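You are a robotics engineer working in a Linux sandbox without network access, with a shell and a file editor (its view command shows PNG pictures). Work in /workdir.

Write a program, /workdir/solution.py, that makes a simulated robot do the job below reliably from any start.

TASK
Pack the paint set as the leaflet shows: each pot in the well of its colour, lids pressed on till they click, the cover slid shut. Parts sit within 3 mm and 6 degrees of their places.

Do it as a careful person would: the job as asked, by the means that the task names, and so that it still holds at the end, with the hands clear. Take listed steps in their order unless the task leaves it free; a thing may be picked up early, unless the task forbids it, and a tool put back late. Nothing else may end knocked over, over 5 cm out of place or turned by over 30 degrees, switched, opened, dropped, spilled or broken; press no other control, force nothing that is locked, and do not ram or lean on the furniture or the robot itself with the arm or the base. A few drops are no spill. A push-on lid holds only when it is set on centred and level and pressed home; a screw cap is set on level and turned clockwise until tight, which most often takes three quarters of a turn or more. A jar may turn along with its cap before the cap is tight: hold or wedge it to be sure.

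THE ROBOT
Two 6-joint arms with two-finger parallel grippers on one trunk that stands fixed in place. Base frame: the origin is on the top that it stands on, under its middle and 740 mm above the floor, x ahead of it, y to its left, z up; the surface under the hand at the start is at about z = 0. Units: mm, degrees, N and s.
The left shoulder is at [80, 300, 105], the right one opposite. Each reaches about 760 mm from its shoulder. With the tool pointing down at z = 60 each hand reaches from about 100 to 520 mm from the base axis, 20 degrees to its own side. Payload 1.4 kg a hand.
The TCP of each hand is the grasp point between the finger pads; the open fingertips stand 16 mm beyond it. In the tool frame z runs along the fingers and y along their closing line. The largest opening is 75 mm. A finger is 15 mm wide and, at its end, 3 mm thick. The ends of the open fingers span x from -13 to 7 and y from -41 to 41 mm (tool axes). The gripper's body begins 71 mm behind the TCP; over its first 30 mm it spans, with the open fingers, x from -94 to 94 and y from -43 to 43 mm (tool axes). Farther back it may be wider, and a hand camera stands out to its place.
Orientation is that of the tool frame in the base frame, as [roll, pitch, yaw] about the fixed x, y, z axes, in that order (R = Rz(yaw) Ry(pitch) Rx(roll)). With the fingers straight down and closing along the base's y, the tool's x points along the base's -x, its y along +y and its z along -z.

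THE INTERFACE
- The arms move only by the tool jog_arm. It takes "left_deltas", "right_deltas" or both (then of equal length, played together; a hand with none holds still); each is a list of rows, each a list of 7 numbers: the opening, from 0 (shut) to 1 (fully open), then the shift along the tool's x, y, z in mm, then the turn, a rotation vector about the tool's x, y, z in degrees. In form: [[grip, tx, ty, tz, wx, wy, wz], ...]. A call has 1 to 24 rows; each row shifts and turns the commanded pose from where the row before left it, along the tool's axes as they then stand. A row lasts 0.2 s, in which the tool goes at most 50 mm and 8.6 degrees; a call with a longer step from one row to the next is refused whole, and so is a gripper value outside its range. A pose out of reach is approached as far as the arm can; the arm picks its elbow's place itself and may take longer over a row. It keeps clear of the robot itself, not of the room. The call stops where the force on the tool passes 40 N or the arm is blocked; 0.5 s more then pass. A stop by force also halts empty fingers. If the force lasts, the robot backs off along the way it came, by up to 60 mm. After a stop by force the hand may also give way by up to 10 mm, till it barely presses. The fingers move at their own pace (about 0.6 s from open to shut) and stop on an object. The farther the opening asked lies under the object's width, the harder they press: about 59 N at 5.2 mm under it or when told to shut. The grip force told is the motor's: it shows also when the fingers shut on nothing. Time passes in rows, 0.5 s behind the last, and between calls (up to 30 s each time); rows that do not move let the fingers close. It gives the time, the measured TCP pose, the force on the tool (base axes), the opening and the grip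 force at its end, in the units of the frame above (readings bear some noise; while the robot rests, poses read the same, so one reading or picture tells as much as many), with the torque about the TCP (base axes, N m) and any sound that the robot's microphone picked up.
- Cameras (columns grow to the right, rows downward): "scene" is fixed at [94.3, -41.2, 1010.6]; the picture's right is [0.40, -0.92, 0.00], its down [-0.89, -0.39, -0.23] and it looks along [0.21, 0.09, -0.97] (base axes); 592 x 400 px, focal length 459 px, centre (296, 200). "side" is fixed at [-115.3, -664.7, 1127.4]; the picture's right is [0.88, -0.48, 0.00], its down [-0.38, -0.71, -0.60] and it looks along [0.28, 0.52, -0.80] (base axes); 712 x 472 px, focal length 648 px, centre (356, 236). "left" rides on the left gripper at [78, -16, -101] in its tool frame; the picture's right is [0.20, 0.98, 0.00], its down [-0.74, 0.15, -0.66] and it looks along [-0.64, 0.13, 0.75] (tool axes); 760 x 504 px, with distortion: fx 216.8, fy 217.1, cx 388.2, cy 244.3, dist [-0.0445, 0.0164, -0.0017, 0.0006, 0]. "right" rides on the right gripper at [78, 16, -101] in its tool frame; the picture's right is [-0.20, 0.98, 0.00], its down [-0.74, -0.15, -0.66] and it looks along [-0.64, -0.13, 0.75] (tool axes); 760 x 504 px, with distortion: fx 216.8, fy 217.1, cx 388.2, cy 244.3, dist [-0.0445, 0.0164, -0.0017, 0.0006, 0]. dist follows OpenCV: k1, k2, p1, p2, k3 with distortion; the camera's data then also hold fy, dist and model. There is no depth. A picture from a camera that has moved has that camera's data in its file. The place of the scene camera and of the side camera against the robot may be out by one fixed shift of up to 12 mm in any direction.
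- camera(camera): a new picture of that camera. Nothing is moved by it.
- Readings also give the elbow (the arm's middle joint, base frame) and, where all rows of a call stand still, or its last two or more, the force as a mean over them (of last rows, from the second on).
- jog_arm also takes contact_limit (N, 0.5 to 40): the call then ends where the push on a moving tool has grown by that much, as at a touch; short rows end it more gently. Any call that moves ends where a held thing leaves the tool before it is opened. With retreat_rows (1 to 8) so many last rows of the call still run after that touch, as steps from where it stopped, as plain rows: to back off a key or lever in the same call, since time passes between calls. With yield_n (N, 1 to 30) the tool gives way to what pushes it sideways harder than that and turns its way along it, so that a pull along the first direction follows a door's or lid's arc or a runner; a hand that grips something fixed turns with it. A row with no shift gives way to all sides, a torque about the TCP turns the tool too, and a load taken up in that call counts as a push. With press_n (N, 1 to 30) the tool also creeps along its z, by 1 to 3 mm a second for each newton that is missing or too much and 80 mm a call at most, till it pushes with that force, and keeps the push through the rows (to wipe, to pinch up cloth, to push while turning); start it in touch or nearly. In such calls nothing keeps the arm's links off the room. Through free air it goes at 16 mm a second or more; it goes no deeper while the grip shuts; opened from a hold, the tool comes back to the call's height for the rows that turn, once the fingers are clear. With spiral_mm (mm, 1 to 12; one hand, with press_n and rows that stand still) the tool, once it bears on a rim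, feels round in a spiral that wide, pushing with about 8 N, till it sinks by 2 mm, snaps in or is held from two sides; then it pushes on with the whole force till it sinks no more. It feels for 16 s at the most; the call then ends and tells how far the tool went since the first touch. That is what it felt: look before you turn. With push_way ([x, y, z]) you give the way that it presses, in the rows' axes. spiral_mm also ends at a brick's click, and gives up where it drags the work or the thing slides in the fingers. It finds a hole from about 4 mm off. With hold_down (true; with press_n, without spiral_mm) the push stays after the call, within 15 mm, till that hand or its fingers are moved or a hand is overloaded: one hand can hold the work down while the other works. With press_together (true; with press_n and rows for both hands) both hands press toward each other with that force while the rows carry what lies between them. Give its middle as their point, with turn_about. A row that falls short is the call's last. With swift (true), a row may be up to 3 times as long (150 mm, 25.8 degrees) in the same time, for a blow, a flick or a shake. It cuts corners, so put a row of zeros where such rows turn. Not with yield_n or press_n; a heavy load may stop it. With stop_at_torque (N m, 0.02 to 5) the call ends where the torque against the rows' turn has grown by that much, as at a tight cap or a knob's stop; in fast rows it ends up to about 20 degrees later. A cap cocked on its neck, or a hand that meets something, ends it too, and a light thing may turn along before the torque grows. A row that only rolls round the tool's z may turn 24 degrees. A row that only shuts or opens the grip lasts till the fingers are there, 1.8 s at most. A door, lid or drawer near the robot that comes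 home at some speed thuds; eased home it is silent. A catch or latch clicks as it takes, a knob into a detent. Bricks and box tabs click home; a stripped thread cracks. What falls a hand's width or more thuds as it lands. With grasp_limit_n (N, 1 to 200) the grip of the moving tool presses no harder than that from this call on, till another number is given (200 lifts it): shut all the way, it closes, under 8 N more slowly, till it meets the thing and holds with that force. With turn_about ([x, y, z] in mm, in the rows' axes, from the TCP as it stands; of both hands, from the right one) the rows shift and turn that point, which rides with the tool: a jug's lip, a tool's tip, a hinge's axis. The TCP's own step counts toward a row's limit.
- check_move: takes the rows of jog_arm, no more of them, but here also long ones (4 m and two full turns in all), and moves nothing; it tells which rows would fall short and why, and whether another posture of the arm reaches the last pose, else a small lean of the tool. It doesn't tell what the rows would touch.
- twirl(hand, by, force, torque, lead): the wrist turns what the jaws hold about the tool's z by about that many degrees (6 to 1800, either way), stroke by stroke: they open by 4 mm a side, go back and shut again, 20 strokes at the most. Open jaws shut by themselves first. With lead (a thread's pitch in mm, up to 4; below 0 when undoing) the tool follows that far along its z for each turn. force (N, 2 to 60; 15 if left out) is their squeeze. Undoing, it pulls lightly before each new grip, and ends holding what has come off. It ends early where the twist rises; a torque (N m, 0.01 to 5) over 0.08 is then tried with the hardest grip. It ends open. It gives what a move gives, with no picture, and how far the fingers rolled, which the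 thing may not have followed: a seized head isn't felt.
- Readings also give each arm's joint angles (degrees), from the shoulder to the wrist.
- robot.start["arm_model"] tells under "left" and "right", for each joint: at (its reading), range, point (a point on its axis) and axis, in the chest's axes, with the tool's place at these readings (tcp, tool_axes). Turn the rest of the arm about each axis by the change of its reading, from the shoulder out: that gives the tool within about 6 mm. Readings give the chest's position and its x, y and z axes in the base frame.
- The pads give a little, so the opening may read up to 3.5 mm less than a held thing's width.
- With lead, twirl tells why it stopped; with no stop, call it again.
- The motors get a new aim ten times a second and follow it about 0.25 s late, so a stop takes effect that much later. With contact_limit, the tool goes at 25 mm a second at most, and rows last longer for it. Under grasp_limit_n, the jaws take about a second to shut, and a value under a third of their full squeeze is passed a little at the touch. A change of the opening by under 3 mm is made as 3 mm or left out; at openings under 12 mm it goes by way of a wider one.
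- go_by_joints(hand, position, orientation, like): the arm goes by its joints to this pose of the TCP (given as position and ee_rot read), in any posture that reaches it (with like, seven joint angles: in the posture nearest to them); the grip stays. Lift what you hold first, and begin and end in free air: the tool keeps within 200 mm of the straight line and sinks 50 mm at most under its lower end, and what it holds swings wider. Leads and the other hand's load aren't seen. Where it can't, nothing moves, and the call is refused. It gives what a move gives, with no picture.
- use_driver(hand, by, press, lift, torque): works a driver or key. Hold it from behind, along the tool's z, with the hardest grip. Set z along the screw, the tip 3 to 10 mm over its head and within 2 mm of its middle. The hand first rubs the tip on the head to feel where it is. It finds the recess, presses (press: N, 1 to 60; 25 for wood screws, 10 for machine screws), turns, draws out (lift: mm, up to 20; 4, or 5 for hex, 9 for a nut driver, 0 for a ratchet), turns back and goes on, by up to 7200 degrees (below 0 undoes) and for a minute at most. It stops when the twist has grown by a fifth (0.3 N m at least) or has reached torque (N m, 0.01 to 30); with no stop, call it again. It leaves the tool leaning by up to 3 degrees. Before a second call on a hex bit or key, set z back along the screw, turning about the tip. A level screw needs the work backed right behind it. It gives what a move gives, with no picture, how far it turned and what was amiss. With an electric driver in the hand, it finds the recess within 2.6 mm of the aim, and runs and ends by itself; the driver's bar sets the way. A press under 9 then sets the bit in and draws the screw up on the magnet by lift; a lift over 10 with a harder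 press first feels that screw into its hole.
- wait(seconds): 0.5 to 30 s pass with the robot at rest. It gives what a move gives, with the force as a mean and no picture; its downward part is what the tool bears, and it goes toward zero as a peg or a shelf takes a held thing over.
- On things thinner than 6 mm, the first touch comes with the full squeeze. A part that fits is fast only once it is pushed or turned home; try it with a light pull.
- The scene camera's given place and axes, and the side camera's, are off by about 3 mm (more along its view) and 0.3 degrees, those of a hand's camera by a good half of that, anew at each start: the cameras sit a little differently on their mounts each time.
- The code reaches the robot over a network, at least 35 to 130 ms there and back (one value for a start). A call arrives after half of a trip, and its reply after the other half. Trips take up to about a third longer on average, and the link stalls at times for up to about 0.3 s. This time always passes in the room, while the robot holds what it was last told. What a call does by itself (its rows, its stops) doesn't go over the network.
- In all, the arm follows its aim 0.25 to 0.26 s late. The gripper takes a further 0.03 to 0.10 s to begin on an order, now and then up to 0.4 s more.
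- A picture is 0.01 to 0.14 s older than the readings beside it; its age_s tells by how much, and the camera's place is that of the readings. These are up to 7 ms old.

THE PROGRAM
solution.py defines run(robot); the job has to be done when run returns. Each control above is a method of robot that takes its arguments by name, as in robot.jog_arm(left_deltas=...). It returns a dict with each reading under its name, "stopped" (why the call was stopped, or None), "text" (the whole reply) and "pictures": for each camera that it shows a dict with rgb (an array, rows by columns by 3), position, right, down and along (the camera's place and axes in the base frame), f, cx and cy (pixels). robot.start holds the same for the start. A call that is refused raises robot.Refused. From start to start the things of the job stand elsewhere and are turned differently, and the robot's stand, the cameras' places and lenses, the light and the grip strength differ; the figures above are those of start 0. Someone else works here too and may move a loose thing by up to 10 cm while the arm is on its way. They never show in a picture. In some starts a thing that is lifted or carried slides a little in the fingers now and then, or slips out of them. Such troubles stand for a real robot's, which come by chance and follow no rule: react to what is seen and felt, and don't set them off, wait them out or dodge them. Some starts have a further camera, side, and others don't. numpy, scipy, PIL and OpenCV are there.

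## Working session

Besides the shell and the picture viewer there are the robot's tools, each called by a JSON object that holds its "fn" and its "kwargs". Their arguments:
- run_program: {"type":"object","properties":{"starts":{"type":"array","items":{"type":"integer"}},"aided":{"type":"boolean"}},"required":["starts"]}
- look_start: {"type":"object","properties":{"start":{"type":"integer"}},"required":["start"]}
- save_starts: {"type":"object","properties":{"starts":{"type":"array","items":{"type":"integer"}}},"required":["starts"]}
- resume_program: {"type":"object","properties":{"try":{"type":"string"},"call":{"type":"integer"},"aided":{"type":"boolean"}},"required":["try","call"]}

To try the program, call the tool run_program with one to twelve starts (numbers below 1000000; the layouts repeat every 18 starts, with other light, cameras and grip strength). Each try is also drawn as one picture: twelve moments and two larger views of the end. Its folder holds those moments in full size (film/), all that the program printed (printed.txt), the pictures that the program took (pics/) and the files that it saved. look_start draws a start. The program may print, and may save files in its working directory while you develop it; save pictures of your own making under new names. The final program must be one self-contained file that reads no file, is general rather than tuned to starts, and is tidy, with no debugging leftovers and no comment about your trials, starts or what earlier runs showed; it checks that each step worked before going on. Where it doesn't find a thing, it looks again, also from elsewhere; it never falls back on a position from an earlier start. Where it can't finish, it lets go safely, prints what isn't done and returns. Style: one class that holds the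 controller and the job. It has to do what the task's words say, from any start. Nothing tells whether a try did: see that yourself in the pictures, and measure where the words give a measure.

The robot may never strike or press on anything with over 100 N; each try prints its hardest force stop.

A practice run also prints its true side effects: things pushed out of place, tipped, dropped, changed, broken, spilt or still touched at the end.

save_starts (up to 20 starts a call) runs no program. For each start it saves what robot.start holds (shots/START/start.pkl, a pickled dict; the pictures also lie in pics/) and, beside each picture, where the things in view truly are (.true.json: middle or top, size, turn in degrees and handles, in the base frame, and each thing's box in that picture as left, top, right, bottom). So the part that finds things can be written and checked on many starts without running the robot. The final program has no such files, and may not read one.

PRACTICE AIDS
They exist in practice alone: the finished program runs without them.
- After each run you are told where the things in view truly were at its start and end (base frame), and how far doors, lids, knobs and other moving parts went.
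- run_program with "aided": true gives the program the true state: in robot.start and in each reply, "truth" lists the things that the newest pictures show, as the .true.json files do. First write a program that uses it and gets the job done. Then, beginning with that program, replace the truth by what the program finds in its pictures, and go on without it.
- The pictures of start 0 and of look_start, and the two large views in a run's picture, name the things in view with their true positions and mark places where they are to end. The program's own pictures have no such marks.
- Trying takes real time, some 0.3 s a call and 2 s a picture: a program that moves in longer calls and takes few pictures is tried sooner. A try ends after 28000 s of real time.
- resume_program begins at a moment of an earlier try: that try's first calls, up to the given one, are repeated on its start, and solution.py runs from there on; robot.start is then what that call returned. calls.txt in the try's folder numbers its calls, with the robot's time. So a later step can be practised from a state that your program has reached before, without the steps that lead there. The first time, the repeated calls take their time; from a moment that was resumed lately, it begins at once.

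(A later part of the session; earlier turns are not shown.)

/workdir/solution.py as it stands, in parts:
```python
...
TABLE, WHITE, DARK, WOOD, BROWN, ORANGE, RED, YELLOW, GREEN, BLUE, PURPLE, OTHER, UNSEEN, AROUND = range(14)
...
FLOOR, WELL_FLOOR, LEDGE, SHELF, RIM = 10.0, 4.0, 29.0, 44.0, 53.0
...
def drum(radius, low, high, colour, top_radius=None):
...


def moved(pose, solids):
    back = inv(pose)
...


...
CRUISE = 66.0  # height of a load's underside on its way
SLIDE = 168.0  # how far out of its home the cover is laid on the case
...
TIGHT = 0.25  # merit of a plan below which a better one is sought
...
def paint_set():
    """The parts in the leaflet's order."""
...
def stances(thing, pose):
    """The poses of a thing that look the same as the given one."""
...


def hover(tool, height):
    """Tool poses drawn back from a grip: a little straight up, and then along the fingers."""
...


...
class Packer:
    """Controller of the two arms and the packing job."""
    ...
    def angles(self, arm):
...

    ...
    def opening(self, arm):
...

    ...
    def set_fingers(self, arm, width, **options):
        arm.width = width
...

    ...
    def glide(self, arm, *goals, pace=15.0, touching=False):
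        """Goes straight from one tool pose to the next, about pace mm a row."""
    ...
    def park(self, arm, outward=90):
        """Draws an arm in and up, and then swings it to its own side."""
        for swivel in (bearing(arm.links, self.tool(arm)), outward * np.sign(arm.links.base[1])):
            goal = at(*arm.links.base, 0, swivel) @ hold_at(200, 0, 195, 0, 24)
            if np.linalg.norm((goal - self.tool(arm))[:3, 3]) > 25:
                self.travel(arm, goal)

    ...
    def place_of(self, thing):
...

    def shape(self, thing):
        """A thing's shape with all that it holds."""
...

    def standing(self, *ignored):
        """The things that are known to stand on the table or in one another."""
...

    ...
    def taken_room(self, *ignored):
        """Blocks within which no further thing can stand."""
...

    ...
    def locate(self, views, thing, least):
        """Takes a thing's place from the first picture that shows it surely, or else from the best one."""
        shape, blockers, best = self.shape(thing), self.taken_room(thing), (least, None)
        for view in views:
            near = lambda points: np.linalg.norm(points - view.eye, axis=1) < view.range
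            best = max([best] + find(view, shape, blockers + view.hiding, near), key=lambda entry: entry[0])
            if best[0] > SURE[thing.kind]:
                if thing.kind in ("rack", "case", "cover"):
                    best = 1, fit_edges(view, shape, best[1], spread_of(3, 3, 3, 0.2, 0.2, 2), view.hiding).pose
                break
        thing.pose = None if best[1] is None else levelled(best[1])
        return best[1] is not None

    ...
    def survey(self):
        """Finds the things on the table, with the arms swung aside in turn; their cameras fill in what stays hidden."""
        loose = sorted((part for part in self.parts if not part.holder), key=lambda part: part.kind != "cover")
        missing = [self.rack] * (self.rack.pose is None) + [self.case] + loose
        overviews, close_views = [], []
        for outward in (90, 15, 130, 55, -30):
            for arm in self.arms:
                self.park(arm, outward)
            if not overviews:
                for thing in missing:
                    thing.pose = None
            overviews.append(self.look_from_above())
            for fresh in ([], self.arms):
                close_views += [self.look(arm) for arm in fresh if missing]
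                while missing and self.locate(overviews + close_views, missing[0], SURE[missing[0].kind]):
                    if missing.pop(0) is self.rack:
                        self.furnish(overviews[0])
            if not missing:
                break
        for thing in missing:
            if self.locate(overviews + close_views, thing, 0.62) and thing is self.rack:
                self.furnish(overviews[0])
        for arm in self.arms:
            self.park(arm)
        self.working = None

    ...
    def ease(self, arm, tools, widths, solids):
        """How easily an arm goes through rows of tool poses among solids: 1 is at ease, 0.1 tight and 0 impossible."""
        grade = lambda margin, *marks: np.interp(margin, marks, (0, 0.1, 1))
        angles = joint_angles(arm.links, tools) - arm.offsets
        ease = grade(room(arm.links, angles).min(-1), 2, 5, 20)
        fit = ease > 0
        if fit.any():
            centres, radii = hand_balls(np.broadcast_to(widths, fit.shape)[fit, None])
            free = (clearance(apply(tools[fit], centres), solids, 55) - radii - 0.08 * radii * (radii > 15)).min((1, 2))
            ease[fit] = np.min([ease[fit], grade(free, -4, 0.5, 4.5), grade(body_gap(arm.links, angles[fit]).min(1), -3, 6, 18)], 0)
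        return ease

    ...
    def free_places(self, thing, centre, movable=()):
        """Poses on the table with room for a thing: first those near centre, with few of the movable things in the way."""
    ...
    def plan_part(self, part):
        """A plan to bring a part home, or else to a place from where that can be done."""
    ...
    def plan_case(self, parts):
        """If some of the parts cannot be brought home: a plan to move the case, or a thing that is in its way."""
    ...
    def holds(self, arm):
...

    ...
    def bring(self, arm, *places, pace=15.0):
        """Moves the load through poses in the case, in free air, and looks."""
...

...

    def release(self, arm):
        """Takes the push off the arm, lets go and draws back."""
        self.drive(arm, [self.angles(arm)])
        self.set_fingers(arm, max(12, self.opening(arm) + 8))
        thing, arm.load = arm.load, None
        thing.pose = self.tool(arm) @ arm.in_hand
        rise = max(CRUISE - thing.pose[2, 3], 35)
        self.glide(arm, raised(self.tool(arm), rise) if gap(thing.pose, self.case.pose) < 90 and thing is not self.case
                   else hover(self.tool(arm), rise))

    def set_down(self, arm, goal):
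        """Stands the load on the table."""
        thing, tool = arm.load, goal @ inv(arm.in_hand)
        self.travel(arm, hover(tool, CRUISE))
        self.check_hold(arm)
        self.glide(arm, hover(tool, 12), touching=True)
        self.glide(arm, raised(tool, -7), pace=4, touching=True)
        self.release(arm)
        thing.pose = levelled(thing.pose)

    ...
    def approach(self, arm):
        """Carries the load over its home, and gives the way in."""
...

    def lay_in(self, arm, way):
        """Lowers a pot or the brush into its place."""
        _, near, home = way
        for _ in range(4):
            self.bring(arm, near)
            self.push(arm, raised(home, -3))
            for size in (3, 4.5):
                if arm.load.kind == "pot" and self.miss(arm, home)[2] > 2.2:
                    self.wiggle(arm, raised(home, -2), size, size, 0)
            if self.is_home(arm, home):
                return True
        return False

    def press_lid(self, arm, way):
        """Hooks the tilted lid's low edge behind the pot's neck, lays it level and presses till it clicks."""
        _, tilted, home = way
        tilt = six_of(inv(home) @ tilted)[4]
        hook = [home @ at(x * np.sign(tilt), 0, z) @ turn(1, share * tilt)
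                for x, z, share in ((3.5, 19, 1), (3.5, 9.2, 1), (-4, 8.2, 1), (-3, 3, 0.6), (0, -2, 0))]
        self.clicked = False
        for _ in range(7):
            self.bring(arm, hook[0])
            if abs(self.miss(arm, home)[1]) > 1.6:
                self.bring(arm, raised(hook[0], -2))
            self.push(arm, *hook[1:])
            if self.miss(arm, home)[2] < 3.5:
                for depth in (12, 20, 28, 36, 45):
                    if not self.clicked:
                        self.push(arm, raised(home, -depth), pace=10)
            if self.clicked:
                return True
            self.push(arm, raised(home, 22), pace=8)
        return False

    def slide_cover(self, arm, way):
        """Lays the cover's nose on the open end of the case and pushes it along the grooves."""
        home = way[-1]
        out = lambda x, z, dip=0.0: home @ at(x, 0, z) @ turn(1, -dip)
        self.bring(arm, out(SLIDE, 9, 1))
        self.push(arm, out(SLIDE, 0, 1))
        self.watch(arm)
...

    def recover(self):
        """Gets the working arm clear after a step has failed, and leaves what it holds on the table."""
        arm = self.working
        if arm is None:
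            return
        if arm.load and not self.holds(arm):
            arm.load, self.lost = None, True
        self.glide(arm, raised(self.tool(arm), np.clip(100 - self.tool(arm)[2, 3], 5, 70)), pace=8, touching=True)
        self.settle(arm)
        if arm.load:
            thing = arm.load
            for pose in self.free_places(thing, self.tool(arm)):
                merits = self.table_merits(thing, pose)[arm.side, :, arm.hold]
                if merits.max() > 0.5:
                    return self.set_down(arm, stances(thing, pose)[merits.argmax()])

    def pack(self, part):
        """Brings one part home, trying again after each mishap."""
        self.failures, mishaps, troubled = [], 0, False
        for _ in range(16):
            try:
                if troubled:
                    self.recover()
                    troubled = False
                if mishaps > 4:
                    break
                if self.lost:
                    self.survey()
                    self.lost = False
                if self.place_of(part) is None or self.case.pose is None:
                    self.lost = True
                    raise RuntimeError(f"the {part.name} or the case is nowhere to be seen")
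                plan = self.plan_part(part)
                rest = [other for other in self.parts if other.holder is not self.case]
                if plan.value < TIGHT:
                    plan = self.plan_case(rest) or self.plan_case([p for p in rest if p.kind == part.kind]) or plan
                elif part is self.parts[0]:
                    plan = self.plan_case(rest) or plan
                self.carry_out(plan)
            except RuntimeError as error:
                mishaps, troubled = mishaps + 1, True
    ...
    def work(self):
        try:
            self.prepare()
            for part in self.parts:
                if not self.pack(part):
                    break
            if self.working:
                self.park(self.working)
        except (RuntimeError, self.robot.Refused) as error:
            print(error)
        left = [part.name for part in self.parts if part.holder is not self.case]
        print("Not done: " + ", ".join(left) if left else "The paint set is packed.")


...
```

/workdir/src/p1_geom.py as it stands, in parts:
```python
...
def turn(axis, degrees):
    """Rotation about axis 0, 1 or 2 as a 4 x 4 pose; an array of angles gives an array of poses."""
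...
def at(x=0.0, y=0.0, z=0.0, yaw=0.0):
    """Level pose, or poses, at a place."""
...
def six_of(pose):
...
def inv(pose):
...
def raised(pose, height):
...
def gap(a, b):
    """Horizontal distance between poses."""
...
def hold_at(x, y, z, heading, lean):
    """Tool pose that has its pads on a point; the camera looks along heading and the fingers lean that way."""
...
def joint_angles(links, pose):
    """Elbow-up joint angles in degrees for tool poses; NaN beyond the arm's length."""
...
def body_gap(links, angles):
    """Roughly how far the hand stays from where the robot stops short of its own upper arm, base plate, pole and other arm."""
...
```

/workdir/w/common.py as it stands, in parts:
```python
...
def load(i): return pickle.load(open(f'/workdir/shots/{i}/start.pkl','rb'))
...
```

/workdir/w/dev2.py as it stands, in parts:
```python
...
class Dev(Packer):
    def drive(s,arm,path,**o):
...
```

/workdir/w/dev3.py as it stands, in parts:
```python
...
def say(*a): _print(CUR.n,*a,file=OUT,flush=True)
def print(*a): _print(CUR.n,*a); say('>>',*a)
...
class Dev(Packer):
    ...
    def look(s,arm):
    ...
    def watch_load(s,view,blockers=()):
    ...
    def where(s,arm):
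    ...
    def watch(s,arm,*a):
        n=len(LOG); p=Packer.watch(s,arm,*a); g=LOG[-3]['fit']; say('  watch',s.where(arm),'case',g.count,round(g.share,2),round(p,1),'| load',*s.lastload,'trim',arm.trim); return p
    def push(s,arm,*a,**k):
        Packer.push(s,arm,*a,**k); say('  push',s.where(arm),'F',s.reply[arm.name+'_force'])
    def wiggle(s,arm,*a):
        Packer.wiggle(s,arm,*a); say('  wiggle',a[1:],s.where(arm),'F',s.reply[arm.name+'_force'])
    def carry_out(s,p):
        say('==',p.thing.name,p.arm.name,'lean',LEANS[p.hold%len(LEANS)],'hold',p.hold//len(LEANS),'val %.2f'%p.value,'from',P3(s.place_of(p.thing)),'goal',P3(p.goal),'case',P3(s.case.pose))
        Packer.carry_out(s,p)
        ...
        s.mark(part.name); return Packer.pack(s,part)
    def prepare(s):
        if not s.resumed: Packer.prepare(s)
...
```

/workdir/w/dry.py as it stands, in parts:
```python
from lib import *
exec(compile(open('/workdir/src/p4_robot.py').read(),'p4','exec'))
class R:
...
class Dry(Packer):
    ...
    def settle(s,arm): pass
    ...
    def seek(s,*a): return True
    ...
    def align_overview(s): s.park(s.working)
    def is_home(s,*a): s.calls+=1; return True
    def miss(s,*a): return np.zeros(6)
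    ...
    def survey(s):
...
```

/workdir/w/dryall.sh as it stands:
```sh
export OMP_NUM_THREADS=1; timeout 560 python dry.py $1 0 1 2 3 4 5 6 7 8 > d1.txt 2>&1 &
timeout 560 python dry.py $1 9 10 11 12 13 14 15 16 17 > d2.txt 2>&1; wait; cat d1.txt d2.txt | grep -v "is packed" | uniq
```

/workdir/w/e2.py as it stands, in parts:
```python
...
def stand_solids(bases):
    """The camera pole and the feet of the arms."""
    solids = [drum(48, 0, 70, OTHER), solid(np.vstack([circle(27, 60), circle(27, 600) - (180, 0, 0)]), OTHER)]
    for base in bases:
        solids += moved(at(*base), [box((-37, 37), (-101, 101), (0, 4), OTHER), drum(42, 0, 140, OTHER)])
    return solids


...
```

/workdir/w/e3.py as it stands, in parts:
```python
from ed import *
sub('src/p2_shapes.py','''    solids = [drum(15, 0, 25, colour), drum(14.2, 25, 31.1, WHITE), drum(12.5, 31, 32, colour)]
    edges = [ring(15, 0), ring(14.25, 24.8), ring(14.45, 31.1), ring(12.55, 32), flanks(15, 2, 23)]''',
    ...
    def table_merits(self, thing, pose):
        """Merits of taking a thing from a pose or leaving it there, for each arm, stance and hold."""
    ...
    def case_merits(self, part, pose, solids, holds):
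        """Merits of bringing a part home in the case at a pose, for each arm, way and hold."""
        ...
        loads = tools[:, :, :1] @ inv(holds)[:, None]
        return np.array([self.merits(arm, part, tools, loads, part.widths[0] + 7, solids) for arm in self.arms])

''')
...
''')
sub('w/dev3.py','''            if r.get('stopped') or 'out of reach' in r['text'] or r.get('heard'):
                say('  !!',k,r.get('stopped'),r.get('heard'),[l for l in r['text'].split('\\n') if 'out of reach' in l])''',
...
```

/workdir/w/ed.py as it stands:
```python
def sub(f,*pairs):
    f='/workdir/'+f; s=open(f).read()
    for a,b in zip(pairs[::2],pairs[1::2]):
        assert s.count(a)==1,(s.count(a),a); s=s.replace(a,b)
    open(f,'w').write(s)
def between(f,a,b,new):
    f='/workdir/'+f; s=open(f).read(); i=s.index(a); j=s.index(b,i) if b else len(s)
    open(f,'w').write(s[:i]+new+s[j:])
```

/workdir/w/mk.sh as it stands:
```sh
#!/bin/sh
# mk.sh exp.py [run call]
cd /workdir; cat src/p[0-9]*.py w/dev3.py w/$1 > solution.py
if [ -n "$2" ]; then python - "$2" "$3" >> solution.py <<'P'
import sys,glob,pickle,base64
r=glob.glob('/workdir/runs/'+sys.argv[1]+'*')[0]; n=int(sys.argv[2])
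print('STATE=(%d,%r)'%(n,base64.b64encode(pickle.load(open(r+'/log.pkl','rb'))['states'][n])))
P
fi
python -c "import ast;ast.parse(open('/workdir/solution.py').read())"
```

```bash
cd /workdir/w; cp ../src/p4_robot.py p4_v6.py; cat > e4.py <<'E'
from ed import *
F='src/p4_robot.py'
sub('src/p2_shapes.py',"drum(42, 0, 140, OTHER)","drum(42, 0, 110, OTHER)")
sub(F,
"hold_at(200, 0, 195, 0, 24)","hold_at(190, 0, 185, 0, 18)",
"grade(body_gap(arm.links, angles[fit]).min(1), -3, 6, 18)","grade(body_gap(arm.links, angles[fit]).min(1), 0, 5, 18)",
"""        for outward in (90, 15, 130, 55, -30):
            for arm in self.arms:
                self.park(arm, outward)
""","""        for swings in ((90, 90), (15, 15), (90, -80), (-80, 90), (130, 130), (55, 55), (-30, -30)):
            for arm in sorted(self.arms, key=lambda arm: -swings[arm.side]):
                self.park(arm, swings[arm.side])
""",
"""        shape, blockers, best = self.shape(thing), self.taken_room(thing), (least, None)
""","""        shape, blockers, best = self.shape(thing), self.taken_room(thing), (least, None)
        if thing.kind == "lid":  # in a glare a pot's top looks white too
            blockers += [moved(t.pose, [drum(34, 0, 9, OTHER)])[0] for t in self.standing() if t.kind == "pot" and not t.holder]
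""",
"""        return np.array([self.merits(arm, part, tools, loads, part.widths[0] + 7, solids) for arm in self.arms])
""","""        liking = np.where(part.ways[:, 1, 0, 2] * part.ways[:, 1, 0, 0] < 0, 0.6, 1)[:, None]
        return np.array([self.merits(arm, part, tools, loads, part.widths[0] + 7, solids) for arm in self.arms]) * liking
""")
between(F,"    def release(self, arm):","    def set_down(",'''    def loosen(self, arm):
        """Takes the push off the arm and opens the fingers a little."""
        self.drive(arm, [self.angles(arm)])
        self.set_fingers(arm, max(12, self.opening(arm) + 8))

    def release(self, arm, seat=None):
        """Leaves the load on the table, or at a seat in the case, and draws back."""
        self.loosen(arm)
        thing, arm.load = arm.load, None
        thing.pose = self.tool(arm) @ arm.in_hand
        if seat is not None:
            thing.holder, thing.seat = self.case, seat
        self.glide(arm, (hover if seat is None else raised)(self.tool(arm), max(CRUISE - thing.pose[2, 3], 35)))

''')
between(F,"    def lay_in(self","    def carry_out(",'''    def lay_in(self, arm, way):
        """Lowers a pot or the brush into its place; a pot that seems to stay up feels the floor beside its well."""
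        _, near, home = way
        is_pot = arm.load.kind == "pot"
        for attempt in range(5):
            if is_pot and attempt % 2:
                floor = at(0, -6, FLOOR - WELL_FLOOR) @ way[-1]
                self.bring(arm, raised(floor, 8))
                self.push(arm, raised(floor, -3))
                self.watch(arm)
                home = way[-1] @ at(*np.clip(self.miss(arm, floor)[2], -2, 5) * np.array([-0.7, 0, 1]))
            self.bring(arm, near @ inv(way[-1]) @ home)
            self.push(arm, raised(home, -3))
            for size in (3, 4.5):
                if is_pot and self.miss(arm, home)[2] > 2.5:
                    self.wiggle(arm, raised(home, 1), size, size, 0)
                    self.push(arm, raised(home, -3))
            if self.is_home(arm, home):
                return True
        return False

    def press_lid(self, arm, way):
        """Hooks the tilted lid's low edge behind the pot's neck, lays it level and presses till it clicks."""
        _, tilted, home = way
        tilt = six_of(inv(home) @ tilted)[4]
        place = lambda x, z, share: home @ at(x * np.sign(tilt), 0, z) @ turn(1, share * tilt)
        self.clicked = False
        for z in (7, 5, 8, 6, 4):
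            self.bring(arm, place(4, 19, 1))
            if abs(self.miss(arm, home)[1]) > 1.6:
                self.bring(arm, place(4, 17, 1))
            self.push(arm, place(4, z, 1), place(-4, z - 1, 1), place(-3, 2, 0.6), place(0, -2, 0))
            if self.miss(arm, home)[2] < 4:
                for depth in (12, 20, 28, 36, 45):
                    if not self.clicked:
                        self.push(arm, raised(home, -depth), pace=10)
            if self.clicked:
                return True
            self.push(arm, raised(home, 22), pace=8)
        return False

    def in_grooves(self, arm):
        """Whether the hand has the cover with its nose under the lips of the case."""
        out, aside, up = self.miss(arm, arm.load.ways[0, -1])[:3]
        return arm.load.kind == "cover" and -20 < out < 142 and abs(aside) < 15 and up < 6

    def watch_cover(self, arm):
        """Measures the case and the cover, and tells whether the cover leaves enough of the case in sight for that."""
        view = self.look(arm)
        seen = self.seek(view, self.case, 8)
        self.watch_load(view, moved(self.case.pose, self.shape(self.case).solids))
        return seen

    def slide_cover(self, arm, way):
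        """Hooks the rolled cover's nose between the rails, lays it level and leads it under the lips."""
        home = way[-1]
        place = lambda x, y, z, dip, roll=0: home @ at(x, y, z) @ turn(1, -dip) @ turn(0, -roll)
        for side in (1, -1, 1, -1, 1):
            self.bring(arm, place(SLIDE, -4 * side, 16, 1, 5 * side))
            self.push(arm, place(SLIDE, -4 * side, 4.5, 1, 5 * side), place(SLIDE, 4 * side, 4.5, 1, 5 * side),
                      place(SLIDE, 3 * side, -1, 1), place(SLIDE, 0, -1, 1))
            self.watch(arm)
            if self.miss(arm, home)[2] < 3.5:
                self.push(arm, place(145, 0, 0, 0.5), place(120, 0, 0.2, 0), pace=6)
                self.watch_cover(arm)
                if self.in_grooves(arm):
                    return self.shut_cover(arm, home)
                self.push(arm, place(SLIDE + 5, 0, 1, 0), pace=8)
        return False

    def shut_cover(self, arm, home):
        """Pushes the cover home with the fingers loosely round its knob, so that it cannot bind."""
        self.loosen(arm)
        arm.in_hand = arm.taken = arm.in_hand @ at((self.opening(arm) - arm.load.widths[arm.hold]) / 2, 0, -3)
        self.push(arm, home @ at(self.miss(arm, home)[0]))
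        for out in (50, -6, -9, -12, -15):
            self.push(arm, home @ at(out), pace=7)
            if self.watch_cover(arm) and out < 0 and self.miss(arm, home)[0] < 1.5:
                return True
        return False

    def insert(self, arm):
        part, way = arm.load, self.approach(arm)
        step = {"divider": self.fit_divider, "lid": self.press_lid, "cover": self.slide_cover}.get(part.kind, self.lay_in)
        if not step(arm, way):
            raise RuntimeError(f"the {part.name} does not go into its place")
        self.release(arm, way[-1])

''')
between(F,"    def recover(self):","    def prepare(",'''    def recover(self):
        """Gets the working arm clear after a step has failed, and leaves what it holds on the table."""
        arm = self.working
        if arm is None:
            return
        if arm.load and arm.load.kind == "cover" and self.in_grooves(arm):
            self.release(arm, inv(self.case.pose) @ self.tool(arm) @ arm.in_hand)
        if arm.load and not self.holds(arm):
            arm.load, self.lost = None, True
        tool = self.tool(arm)
        rise = np.clip(100 - tool[2, 3], 5, 70)
        goals = np.array([raised(tool, rise), hover(tool, rise)])
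        gaps = np.nan_to_num(body_gap(arm.links, joint_angles(arm.links, goals) - arm.offsets), nan=-99)
        self.glide(arm, goals[np.minimum(gaps, 8).argmax()], pace=8, touching=True)
        self.settle(arm)
        if arm.load:
            thing = arm.load
            for pose in self.free_places(thing, self.tool(arm)):
                merits = self.table_merits(thing, pose)[arm.side, :, arm.hold]
                if merits.max() > 0.5:
                    return self.set_down(arm, stances(thing, pose)[merits.argmax()])

    def next_plan(self, part):
        """What to do next to get a part home."""
        if self.lost:
            self.survey()
            self.lost = False
        for thing in (self.case, part):
            if self.place_of(thing) is None:
                self.lost = True
                raise RuntimeError(f"the {thing.name} is nowhere to be seen")
        plan, rest = self.plan_part(part), [other for other in self.parts if other.holder is not self.case]
        if plan.value < TIGHT:
            return self.plan_case(rest) or self.plan_case([other for other in rest if other.kind == part.kind]) or plan
        return self.plan_case(rest) or plan if part is self.parts[0] else plan

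    def is_packed(self, part):
        return part.holder is self.case and gap(part.seat, part.ways[0, -1]) < 3

    def pack(self, part):
        """Brings one part home, trying again after each mishap."""
        self.failures, mishaps, troubled = [], 0, False
        for _ in range(20):
            try:
                if troubled:
                    self.recover()
                    troubled = False
                if part.holder is self.case or mishaps > 4:
                    break
                self.carry_out(self.next_plan(part))
            except RuntimeError as error:
                mishaps, troubled = mishaps + 1, True
                print(f"{part.name}: {error}")
                if mishaps > 7:
                    break
        return self.is_packed(part)

''')
sub(F,"left = [part.name for part in self.parts if part.holder is not self.case]","left = [part.name for part in self.parts if not self.is_packed(part)]")
sub('w/dev3.py',"    def push(s,arm","""    def watch_cover(s,arm):
        r=Packer.watch_cover(s,arm); say('  watch cover',s.where(arm),r,'| load',*s.lastload); return r
    def push(s,arm""")
sub('w/dry.py',"    def is_home(","    def in_grooves(s,*a): return True\n    def watch_cover(s,*a): s.calls+=1; return True\n    def shape(s,t): return t.shape\n    def is_home(")
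E
python e4.py; python - <<'E'
from lib import *
exec(open('/workdir/src/p4_robot.py').read())
p=paint_set()
for t in (p[0],p[4],p[9],p[13]): print(t.name,(t.ways[:,1,0,2]*t.ways[:,1,0,0]), [round(six_of(inv(w[-1])@w[1])[4]) for w in t.ways])
E
sh dryall.sh 0
```

```text
long divider [ 0.  0. -0. -0.] [0, 0, 0, 0]
red pot [ 0. -0.  0.  0. -0. -0.] [0, 0, 0, 0, 0, 0]
lid of the red pot [ 0.25 -0.25  0.25 -0.25  0.23 -0.23  0.23 -0.23  0.23 -0.23  0.23 -0.23] [15, -15, 15, -15, 15, -15, 15, -15, 15, -15, 15, -15]
cover [0.] [0]
0 CALl15 div:L6/0.98 div:L6/0.98 div:L6/0.97 div:L12/0.94 pot:L24/0.57 pot:L12/0.96 pot:L30/0.81 pot:L18/0.92 bru:L12/0.54 lid:L12/0.96 CALr15 lid:R38/0.72 lid:L18/0.82 lid:L18/0.87 cov:R12/0.66 | calls 311 6s
1 CALr14 div:R30/0.76 div:R24/0.81 div:R18/0.86 div:R12/0.91 pot:R18/0.56 pot:R30/0.65 pot:R24/0.62 pot:R24/0.65 bru:R6b/0.87 lid:R30/0.80 lid:R-8/0.52 lid:R18/0.89 lid:R18/0.91 cov:R12/0.88 | calls 288 6s
2 CALr15 cas:R18e/0.64->(335,-50,165) CALl15 div:L12/0.95 div:L24/0.84 div:L18/0.88 div:L12/0.92 pot:R24/0.75 pot:R24/0.86 pot:R18/0.92 pot:R12/0.96 bru:R12b/0.64 lid:R30/0.70 lid:R24/0.82 lid:R12/0.96 lid:R12/0.95 cov:R6b/0.92 | calls 326 12s
3 CALl15 cas:L18/0.79->(360,25,-59) div:L12/0.96 div:L12/0.96 div:L18/0.90 div:L24/0.84 pot:L18/0.91 CALr15 pot:R24/0.62 pot:L18/0.82 pot:L18/0.82 bru:L0/0.35 lid:L24/0.84 lid:L30/0.79 lid:L24/0.86 lid:R30/0.73 cov:R12/0.87 | calls 334 10s
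4 CALl15 div:L18/0.91 div:L18/0.91 div:L12/0.95 div:L12/0.94 CALr15 pot:R30/0.82 pot:R24/0.74 pot:R18/0.91 pot:R12/0.97 bru:L-24b/0.26->(305,125,29) bru:L6b/0.39 lid:L30/0.65 lid:L38/0.73 lid:L30/0.81 lid:L24/0.86 cov:R24b/0.65 | calls 328 6s
5 CALr15 CALl15 lid:L12/0.94->(445,125,-30) cas:L38c/0.64->(385,-25,-90) div:L18/0.90 div:L12/0.92 div:L18/0.88 div:L24/0.83 pot:R30/0.71 pot:R24/0.86 pot:R18/0.91 pot:R18/0.92 bru:R6b/0.64 lid:L24/0.77 lid:L30/0.81 lid:R-8/0.51 lid:R24/0.87 cov:R12/0.89 | calls 342 13s
6 CALr14 div:R12/0.92 div:R6/0.94 div:R6/0.94 div:R6/0.95 pot:R24/0.86 pot:R12/0.87 pot:R12/0.87 pot:R18/0.92 bru:R0/0.88 lid:R6/0.79 lid:R6/0.98 lid:R38c/0.03 lid:R6/0.98 cov:R12/0.89 | calls 284 6s
7 CALr14 div:R6/0.94 div:R6/0.94 div:R6/0.95 div:R6/0.96 pot:R18/0.85 pot:R12/0.96 pot:R12/0.92 pot:R18/0.92 bru:R0/0.72 lid:R12/0.96 lid:R6/0.98 lid:R12/0.96 lid:R12/0.96 cov:R18/0.90 | calls 287 4s
8 CALr15 CALl15 div:L12/0.95 div:L12/0.94 div:L12/0.93 div:L18/0.88 pot:L18/0.91 pot:R12/0.87 pot:R18/0.91 pot:R12/0.90 bru:R0b/0.36 lid:R30/0.81 lid:R-8/0.46->(165,-155,150) lid:R18/0.88 lid:R12/0.96 lid:R12/0.96 cov:R12/0.93 | calls 321 7s
9 CALr15 CALl15 div:L12b/0.95 div:L12/0.94 div:L18/0.88 div:L30/0.78 pot:L18/0.91 pot:R12/0.87 pot:R12/0.96 pot:R12/0.97 bru:L12/0.58 lid:L30/0.80 lid:L38/0.74 lid:R12/0.86 lid:R6/0.97 cov:R6/0.93 | calls 314 6s
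10 CALr15 CALl15 div:L18/0.90 div:L12/0.94 div:L18/0.88 div:L24/0.83 pot:R24/0.78 pot:R18/0.88 pot:R12/0.96 pot:R12/0.97 bru:R6b/0.78 lid:R-8/0.53->(270,-155,-45) lid:R30/0.81 lid:R30/0.79 lid:R18/0.88 lid:R18/0.89 cov:R12/0.95 | calls 317 8s
11 CALr15 div:R30/0.76 div:R24/0.81 div:R18/0.86 div:R12/0.91 pot:R18/0.71 pot:R18/0.92 pot:R12/0.97 pot:R12/0.96 bru:R6/0.79->(410,-260,90) bru:R0b/0.80 lid:R30/0.80 lid:R6/0.81 lid:R6/0.98 lid:R12/0.96 cov:R6/0.95 | calls 303 8s
12 CALl15 div:L6/0.98 div:L6/0.98 div:L6/0.97 div:L12/0.94 CALr15 pot:R30/0.81 pot:L12/0.58 pot:L12/0.95 pot:L18/0.91 bru:L12/0.60 lid:L24/0.81 lid:L24/0.86 lid:L18/0.91 lid:L18/0.91 cov:R12/0.83 | calls 314 6s
13 CALl15 div:L6/0.98 div:L12/0.96 div:L6/0.97 div:L6/0.96 pot:L24/0.87 pot:L12/0.96 CALr15 pot:R24/0.83 pot:L12/0.86 bru:L38b/0.64->(340,-15,-165) bru:L12b/0.64 lid:L30/0.78 lid:L18/0.92 lid:L24/0.86 lid:R30/0.73 cov:R0/0.72->(340,-120,-105) cov:R24b/0.82 | calls 342 6s
14 CALr14 div:R12/0.91 div:R12/0.91 div:R6/0.93 div:R6/0.94 pot:R24/0.87 pot:R12/0.96 pot:R0/0.34 pot:R12/0.78 bru:R0b/0.88 lid:R-24/0.15 [gap 4 room 11] [gap 4 room 23] [gap 2 room 8] lid:R6/0.83 lid:R6/0.98 lid:R6/0.98 cov:R24/0.81 | calls 284 6s
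15 CALl15 div:L12/0.96 div:L18/0.91 div:L12/0.95 div:L6/0.96 pot:L24/0.86 pot:L30/0.82 pot:L24/0.86 pot:L12/0.96 CALr15 bru:R6b/0.64->(235,-50,165) bru:L6b/0.63 lid:L30/0.78 lid:L30/0.81 lid:R24/0.73 lid:R24/0.86 cov:R18b/0.58 | calls 328 6s
16 CALr15 CALl15 div:L12b/0.95 div:L12/0.94 div:L12/0.93 div:L18/0.88 pot:L12/0.97 pot:R12/0.84 pot:R18/0.91 pot:R12/0.64 bru:L12/0.58 lid:R30/0.71 lid:R18/0.91 lid:R18/0.91 lid:R12/0.96 cov:R6/0.96 | calls 313 6s
17 CALr14 cas:R12d/0.82->(335,-400,-165) div:R6/0.94 div:R6/0.94 div:R6/0.95 div:R6/0.96 pot:R24/0.86 pot:R12/0.96 pot:R38/0.58 pot:R12/0.92 bru:R6/0.82->(165,-505,-135) bru:R0b/0.82 lid:R12b/0.29 lid:R12/0.96 lid:R12/0.96 lid:R12/0.95 cov:R18/0.92 | calls 312 8s
```

```bash
cd /workdir/w; python - <<'E'
from ed import *
sub('src/p4_robot.py',"""        liking = np.where(part.ways[:, 1, 0, 2] * part.ways[:, 1, 0, 0] < 0, 0.6, 1)[:, None]
        return np.array([self.merits(arm, part, tools, loads, part.widths[0] + 7, solids) for arm in self.arms]) * liking
""","""        return np.array([self.merits(arm, part, tools, loads, part.widths[0] + 7, solids) for arm in self.arms])
""")
E
sh mk.sh none.py 024_start59 272; grep -n "mark" ../runs/024_start{64,69,60,62}/dev.txt | grep "cover\|lid of the blue"
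```

```text
../runs/024_start64/dev.txt:165:284 # mark lid of the blue pot
../runs/024_start64/dev.txt:183:311 # mark cover
../runs/024_start69/dev.txt:200:346 # mark lid of the blue pot
../runs/024_start69/dev.txt:243:421 # mark cover
../runs/024_start60/dev.txt:247:380 # mark lid of the blue pot
../runs/024_start60/dev.txt:272:427 # mark cover
../runs/024_start62/dev.txt:165:294 # mark lid of the blue pot
../runs/024_start62/dev.txt:178:315 # mark cover
```

{"fn": "resume_program", "kwargs": {"try": "024_start59", "call": 272}}

```text
start 59: the program ran to its end; ended at 697 s after 138 calls; force stops 0; side effects: none; picture: runs/027_start59/film.png
truly, at the start (base frame, mm): paint case middle [392.0, -42.0, 26.0], turned 7.0 degrees; long divider middle [300.0, 212.0, 14.0], turned 0.0 degrees; short divider middle [300.0, 177.0, 14.0], turned 0.0 degrees; short divider middle [300.0, 142.0, 14.0], turned 0.0 degrees; short divider middle [300.0, 107.0, 14.0], turned 0.0 degrees; paint pot middle [230.0, -191.0, 16.0], turned 133.0 degrees; paint pot middle [411.0, -167.0, 16.0], turned 44.0 degrees; paint pot middle [307.0, -171.0, 16.0], turned -164.0 degrees; paint pot middle [303.0, -263.0, 16.0], turned 172.0 degrees; chunky brush middle [126.0, -43.0, 6.0], turned -123.0 degrees; sliding cover middle [310.0, -429.0, 10.0], turned -7.0 degrees; pot lid middle [240.0, -1.0, 6.0], turned -15.0 degrees; pot lid middle [403.0, 80.0, 6.0], turned -8.0 degrees; pot lid middle [182.0, -257.0, 6.0], turned 34.0 degrees; pot lid middle [464.0, -284.0, 6.0], turned -27.0 degrees; roof plate middle [325.0, 405.0, 15.0], turned -90.0 degrees
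truly, at the end (base frame, mm): paint case middle [402.0, -1.0, 26.0], turned -91.0 degrees; long divider middle [386.0, -1.0, 21.0], turned -91.0 degrees; short divider middle [403.0, 42.0, 21.0], turned -1.0 degrees; short divider middle [402.0, -1.0, 21.0], turned -1.0 degrees; short divider middle [402.0, -44.0, 21.0], turned -1.0 degrees; paint pot middle [424.0, 63.0, 20.0], turned -130.0 degrees; paint pot middle [423.0, 20.0, 20.0], turned 122.0 degrees; paint pot middle [422.0, -22.0, 20.0], turned -108.0 degrees; paint pot middle [422.0, -65.0, 20.0], turned -101.0 degrees; chunky brush middle [365.0, 0.0, 29.0], turned -91.0 degrees; sliding cover middle [403.0, -2.0, 54.0], turned 89.0 degrees; pot lid middle [424.0, 63.0, 35.0], turned -120.0 degrees; pot lid middle [423.0, 20.0, 35.0], turned -11.0 degrees; pot lid middle [422.0, -65.0, 35.0], turned 138.0 degrees; pot lid middle [422.0, -22.0, 35.0], turned 46.0 degrees; large raindrop piece middle [247.0, -605.0, 141.0], turned -105.0 degrees
410 The paint set is packed.
410 real 626
```

```bash
cd /workdir; python w/sm.py 027 'lid'; sed -n '/== cover/,$p' runs/027*/dev.txt | cut -c1-200
```

```text
027_start59 
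  272 red L12:
  274 red L12:o(-5,-1,16)P(1,2,6)P(-1,1,22)o(-5,0,19)P(2,0,1)P(2,1,0)P(1,1,-1)P(1,1,-1)SNAPP(1,1,-3)
  298 yellow L18:o(-1,-1,17)P(2,2,7)P(0,1,23)o(-4,0,18)P(2,0,1)P(1,1,0)P(2,0,-1)P(1,1,-1)SNAPP(1,0,-3)
  322 green R18:o(-5,-2,18)o(-5,1,17)P(1,0,2)P(1,0,1)P(1,-1,1)P(1,-1,0)SNAPP(2,0,-1)
  350 blue R12:o(-4,1,17)P(2,0,1)P(0,-1,0)P(1,0,0)SNAPP(1,0,-1)
369 == cover right lean 18 hold 0 val 0.85 from [ 326 -434    0  173] goal None case [416 -26  -1 -90]
372   spot cover OK 291 0.96 [ 1.1 -0.1  2.4  0.6  0.4 -0.7] z 2.4
374   spot cover OK 278 0.96 [-0.4  0.4 -0.2  0.   0.   0.2] z 2.2
378   load 249 0.97 [-0.1 -0.3 -0.3 -0.1  0.4  0.1] slid 0 w 13.0
380   watch [169.6  -0.6  18.9  -0.8  -0.4  -0.4] case 676 0.83 2.0 | load 249 0.97 [-0.2 -0.4 -0.4 -0.2  0.3  0.1] slid 1 w 13.0 trim [2.3 0.2 2.2]
382   watch [168.   -4.8  15.2  -5.5  -1.1   0.1] case 728 0.87 1.1 | load 249 0.95 [-0.2 -0.4 -0.4 -0.2  0.2  0.1] slid 0 w 13.0 trim [2.4 0.3 2.4]
383   push [166.1  -2.1   4.   -0.7  -0.3   0.2] F [5.6, -0.5, 2.8]
384   watch [166.2  -2.3   4.5  -0.8  -0.2   0.1] case 690 0.81 0.3 | load 249 0.94 [-0.2 -0.4 -0.4 -0.2  0.3  0.1] slid 1 w 13.0 trim [2.4 0.3 2.4]
386   watch [167.3   3.2  15.5   4.4  -1.1   0.4] case 651 0.84 0.3 | load 249 0.97 [-0.3 -0.4 -0.4 -0.2  0.2  0.1] slid 1 w 13.0 trim [2.8 0.  2.6]
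387   push [167.6   1.    1.4  -0.4  -0.8   0.1] F [-3.4, -1.8, -1.3]
388   watch [166.1   0.3   1.4  -0.2  -0.7   0.4] case 674 0.8 2.3 | load 243 0.97 [-0.1 -0.4 -0.4 -0.2  0.3  0.1] slid 0 w 13.0 trim [2.8 0.  2.6]
389   push [123.1   0.9   2.3  -0.5  -1.   -0.4] F [0.8, -0.4, 0.0]
390   spot case OK 664 0.8 [-23.    2.1   0.6  -0.1   0.1  -0.8] z -0.5
390   watch cover [145.9   0.7   2.1  -0.5  -1.1   0.4] True | load 227 0.97 [-0.3 -0.4 -0.3 -0.2  0.2  0.1] slid 1 w 13.0
391   push [173.8   0.9   1.   -0.4  -0.5  -0. ] F [3.9, 3.0, -0.1]
393   watch [169.3  -3.   15.   -5.6  -1.3  -0.1] case 712 0.85 0.9 | load 249 0.92 [-0.1 -0.4 -0.4 -0.1  0.3  0.2] slid 0 w 13.0 trim [2.6 0.2 3. ]
394   push [166.3   1.1   1.4  -0.4  -0.6  -0.1] F [7.4, 2.4, 0.9]
395   watch [165.2   0.7   1.2  -0.5  -0.4  -0.1] case 668 0.8 1.3 | load 249 0.96 [-0.2 -0.4 -0.4 -0.1  0.3  0.2] slid 0 w 13.0 trim [2.6 0.2 3. ]
396   push [125.5   0.2   2.1  -0.6  -1.   -0.3] F [-5.4, -4.2, -1.6]
397   watch cover [126.1   0.5   1.9  -0.3  -1.2  -0.1] True | load 216 0.95 [-0.3 -0.4 -0.4 -0.1  0.2  0.2] slid 1 w 13.0
400   push [132.6   1.9   0.6  -0.4  -0.2  -0.1] F [-0.4, 0.7, -0.4]
401   push [51.2  0.7  1.7 -0.6 -0.3 -0.1] F [-3.3, -3.6, -1.6]
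402   watch cover [50.1 -0.4  0.6 -0.3 -0.1 -0.1] True | load 157 0.93 [-0.6 -1.6 -1.9  0.4  0.2  0. ] slid 10 w 21.1
403   push [-0.8  0.3  2.2 -0.8 -0.5 -0.2] F [-5.2, -6.1, -1.6]
404   watch cover [ 0.1  0.6 -0.1 -0.3 -0.3 -0.2] True | load 142 0.76 [-0.6 -1.3 -4.8  0.8  0.3 -0.1] slid 59 w 21.3
410 >> The paint set is packed.
410 >> real 626
```

```bash
cd /workdir/w; python - <<'E'
from ed import *
sub('src/p4_robot.py',"for z in (7, 5, 8, 6, 4):","for z in (5.5, 4, 7, 5, 3):",
"""place(SLIDE, 4 * side, 4.5, 1, 5 * side),
                      place(SLIDE, 3 * side, -1, 1), place(SLIDE, 0, -1, 1))""","""place(SLIDE, 5 * side, 4.5, 1, 5 * side),
                      place(SLIDE, 4 * side, -1, 1))""",
"place(145, 0, 0, 0.5), place(120, 0, 0.2, 0), pace=6)","place(SLIDE - 3, side, -1.5, 1), place(148, 0, -1.5, 1), place(120, 0, -1, 0.3), pace=6)",
"self.push(arm, place(SLIDE + 5, 0, 1, 0), pace=8)","self.push(arm, place(SLIDE + 5, 0, 0, 0), pace=8)")
E
sh mk.sh none.py
```

```text
(no output)
```

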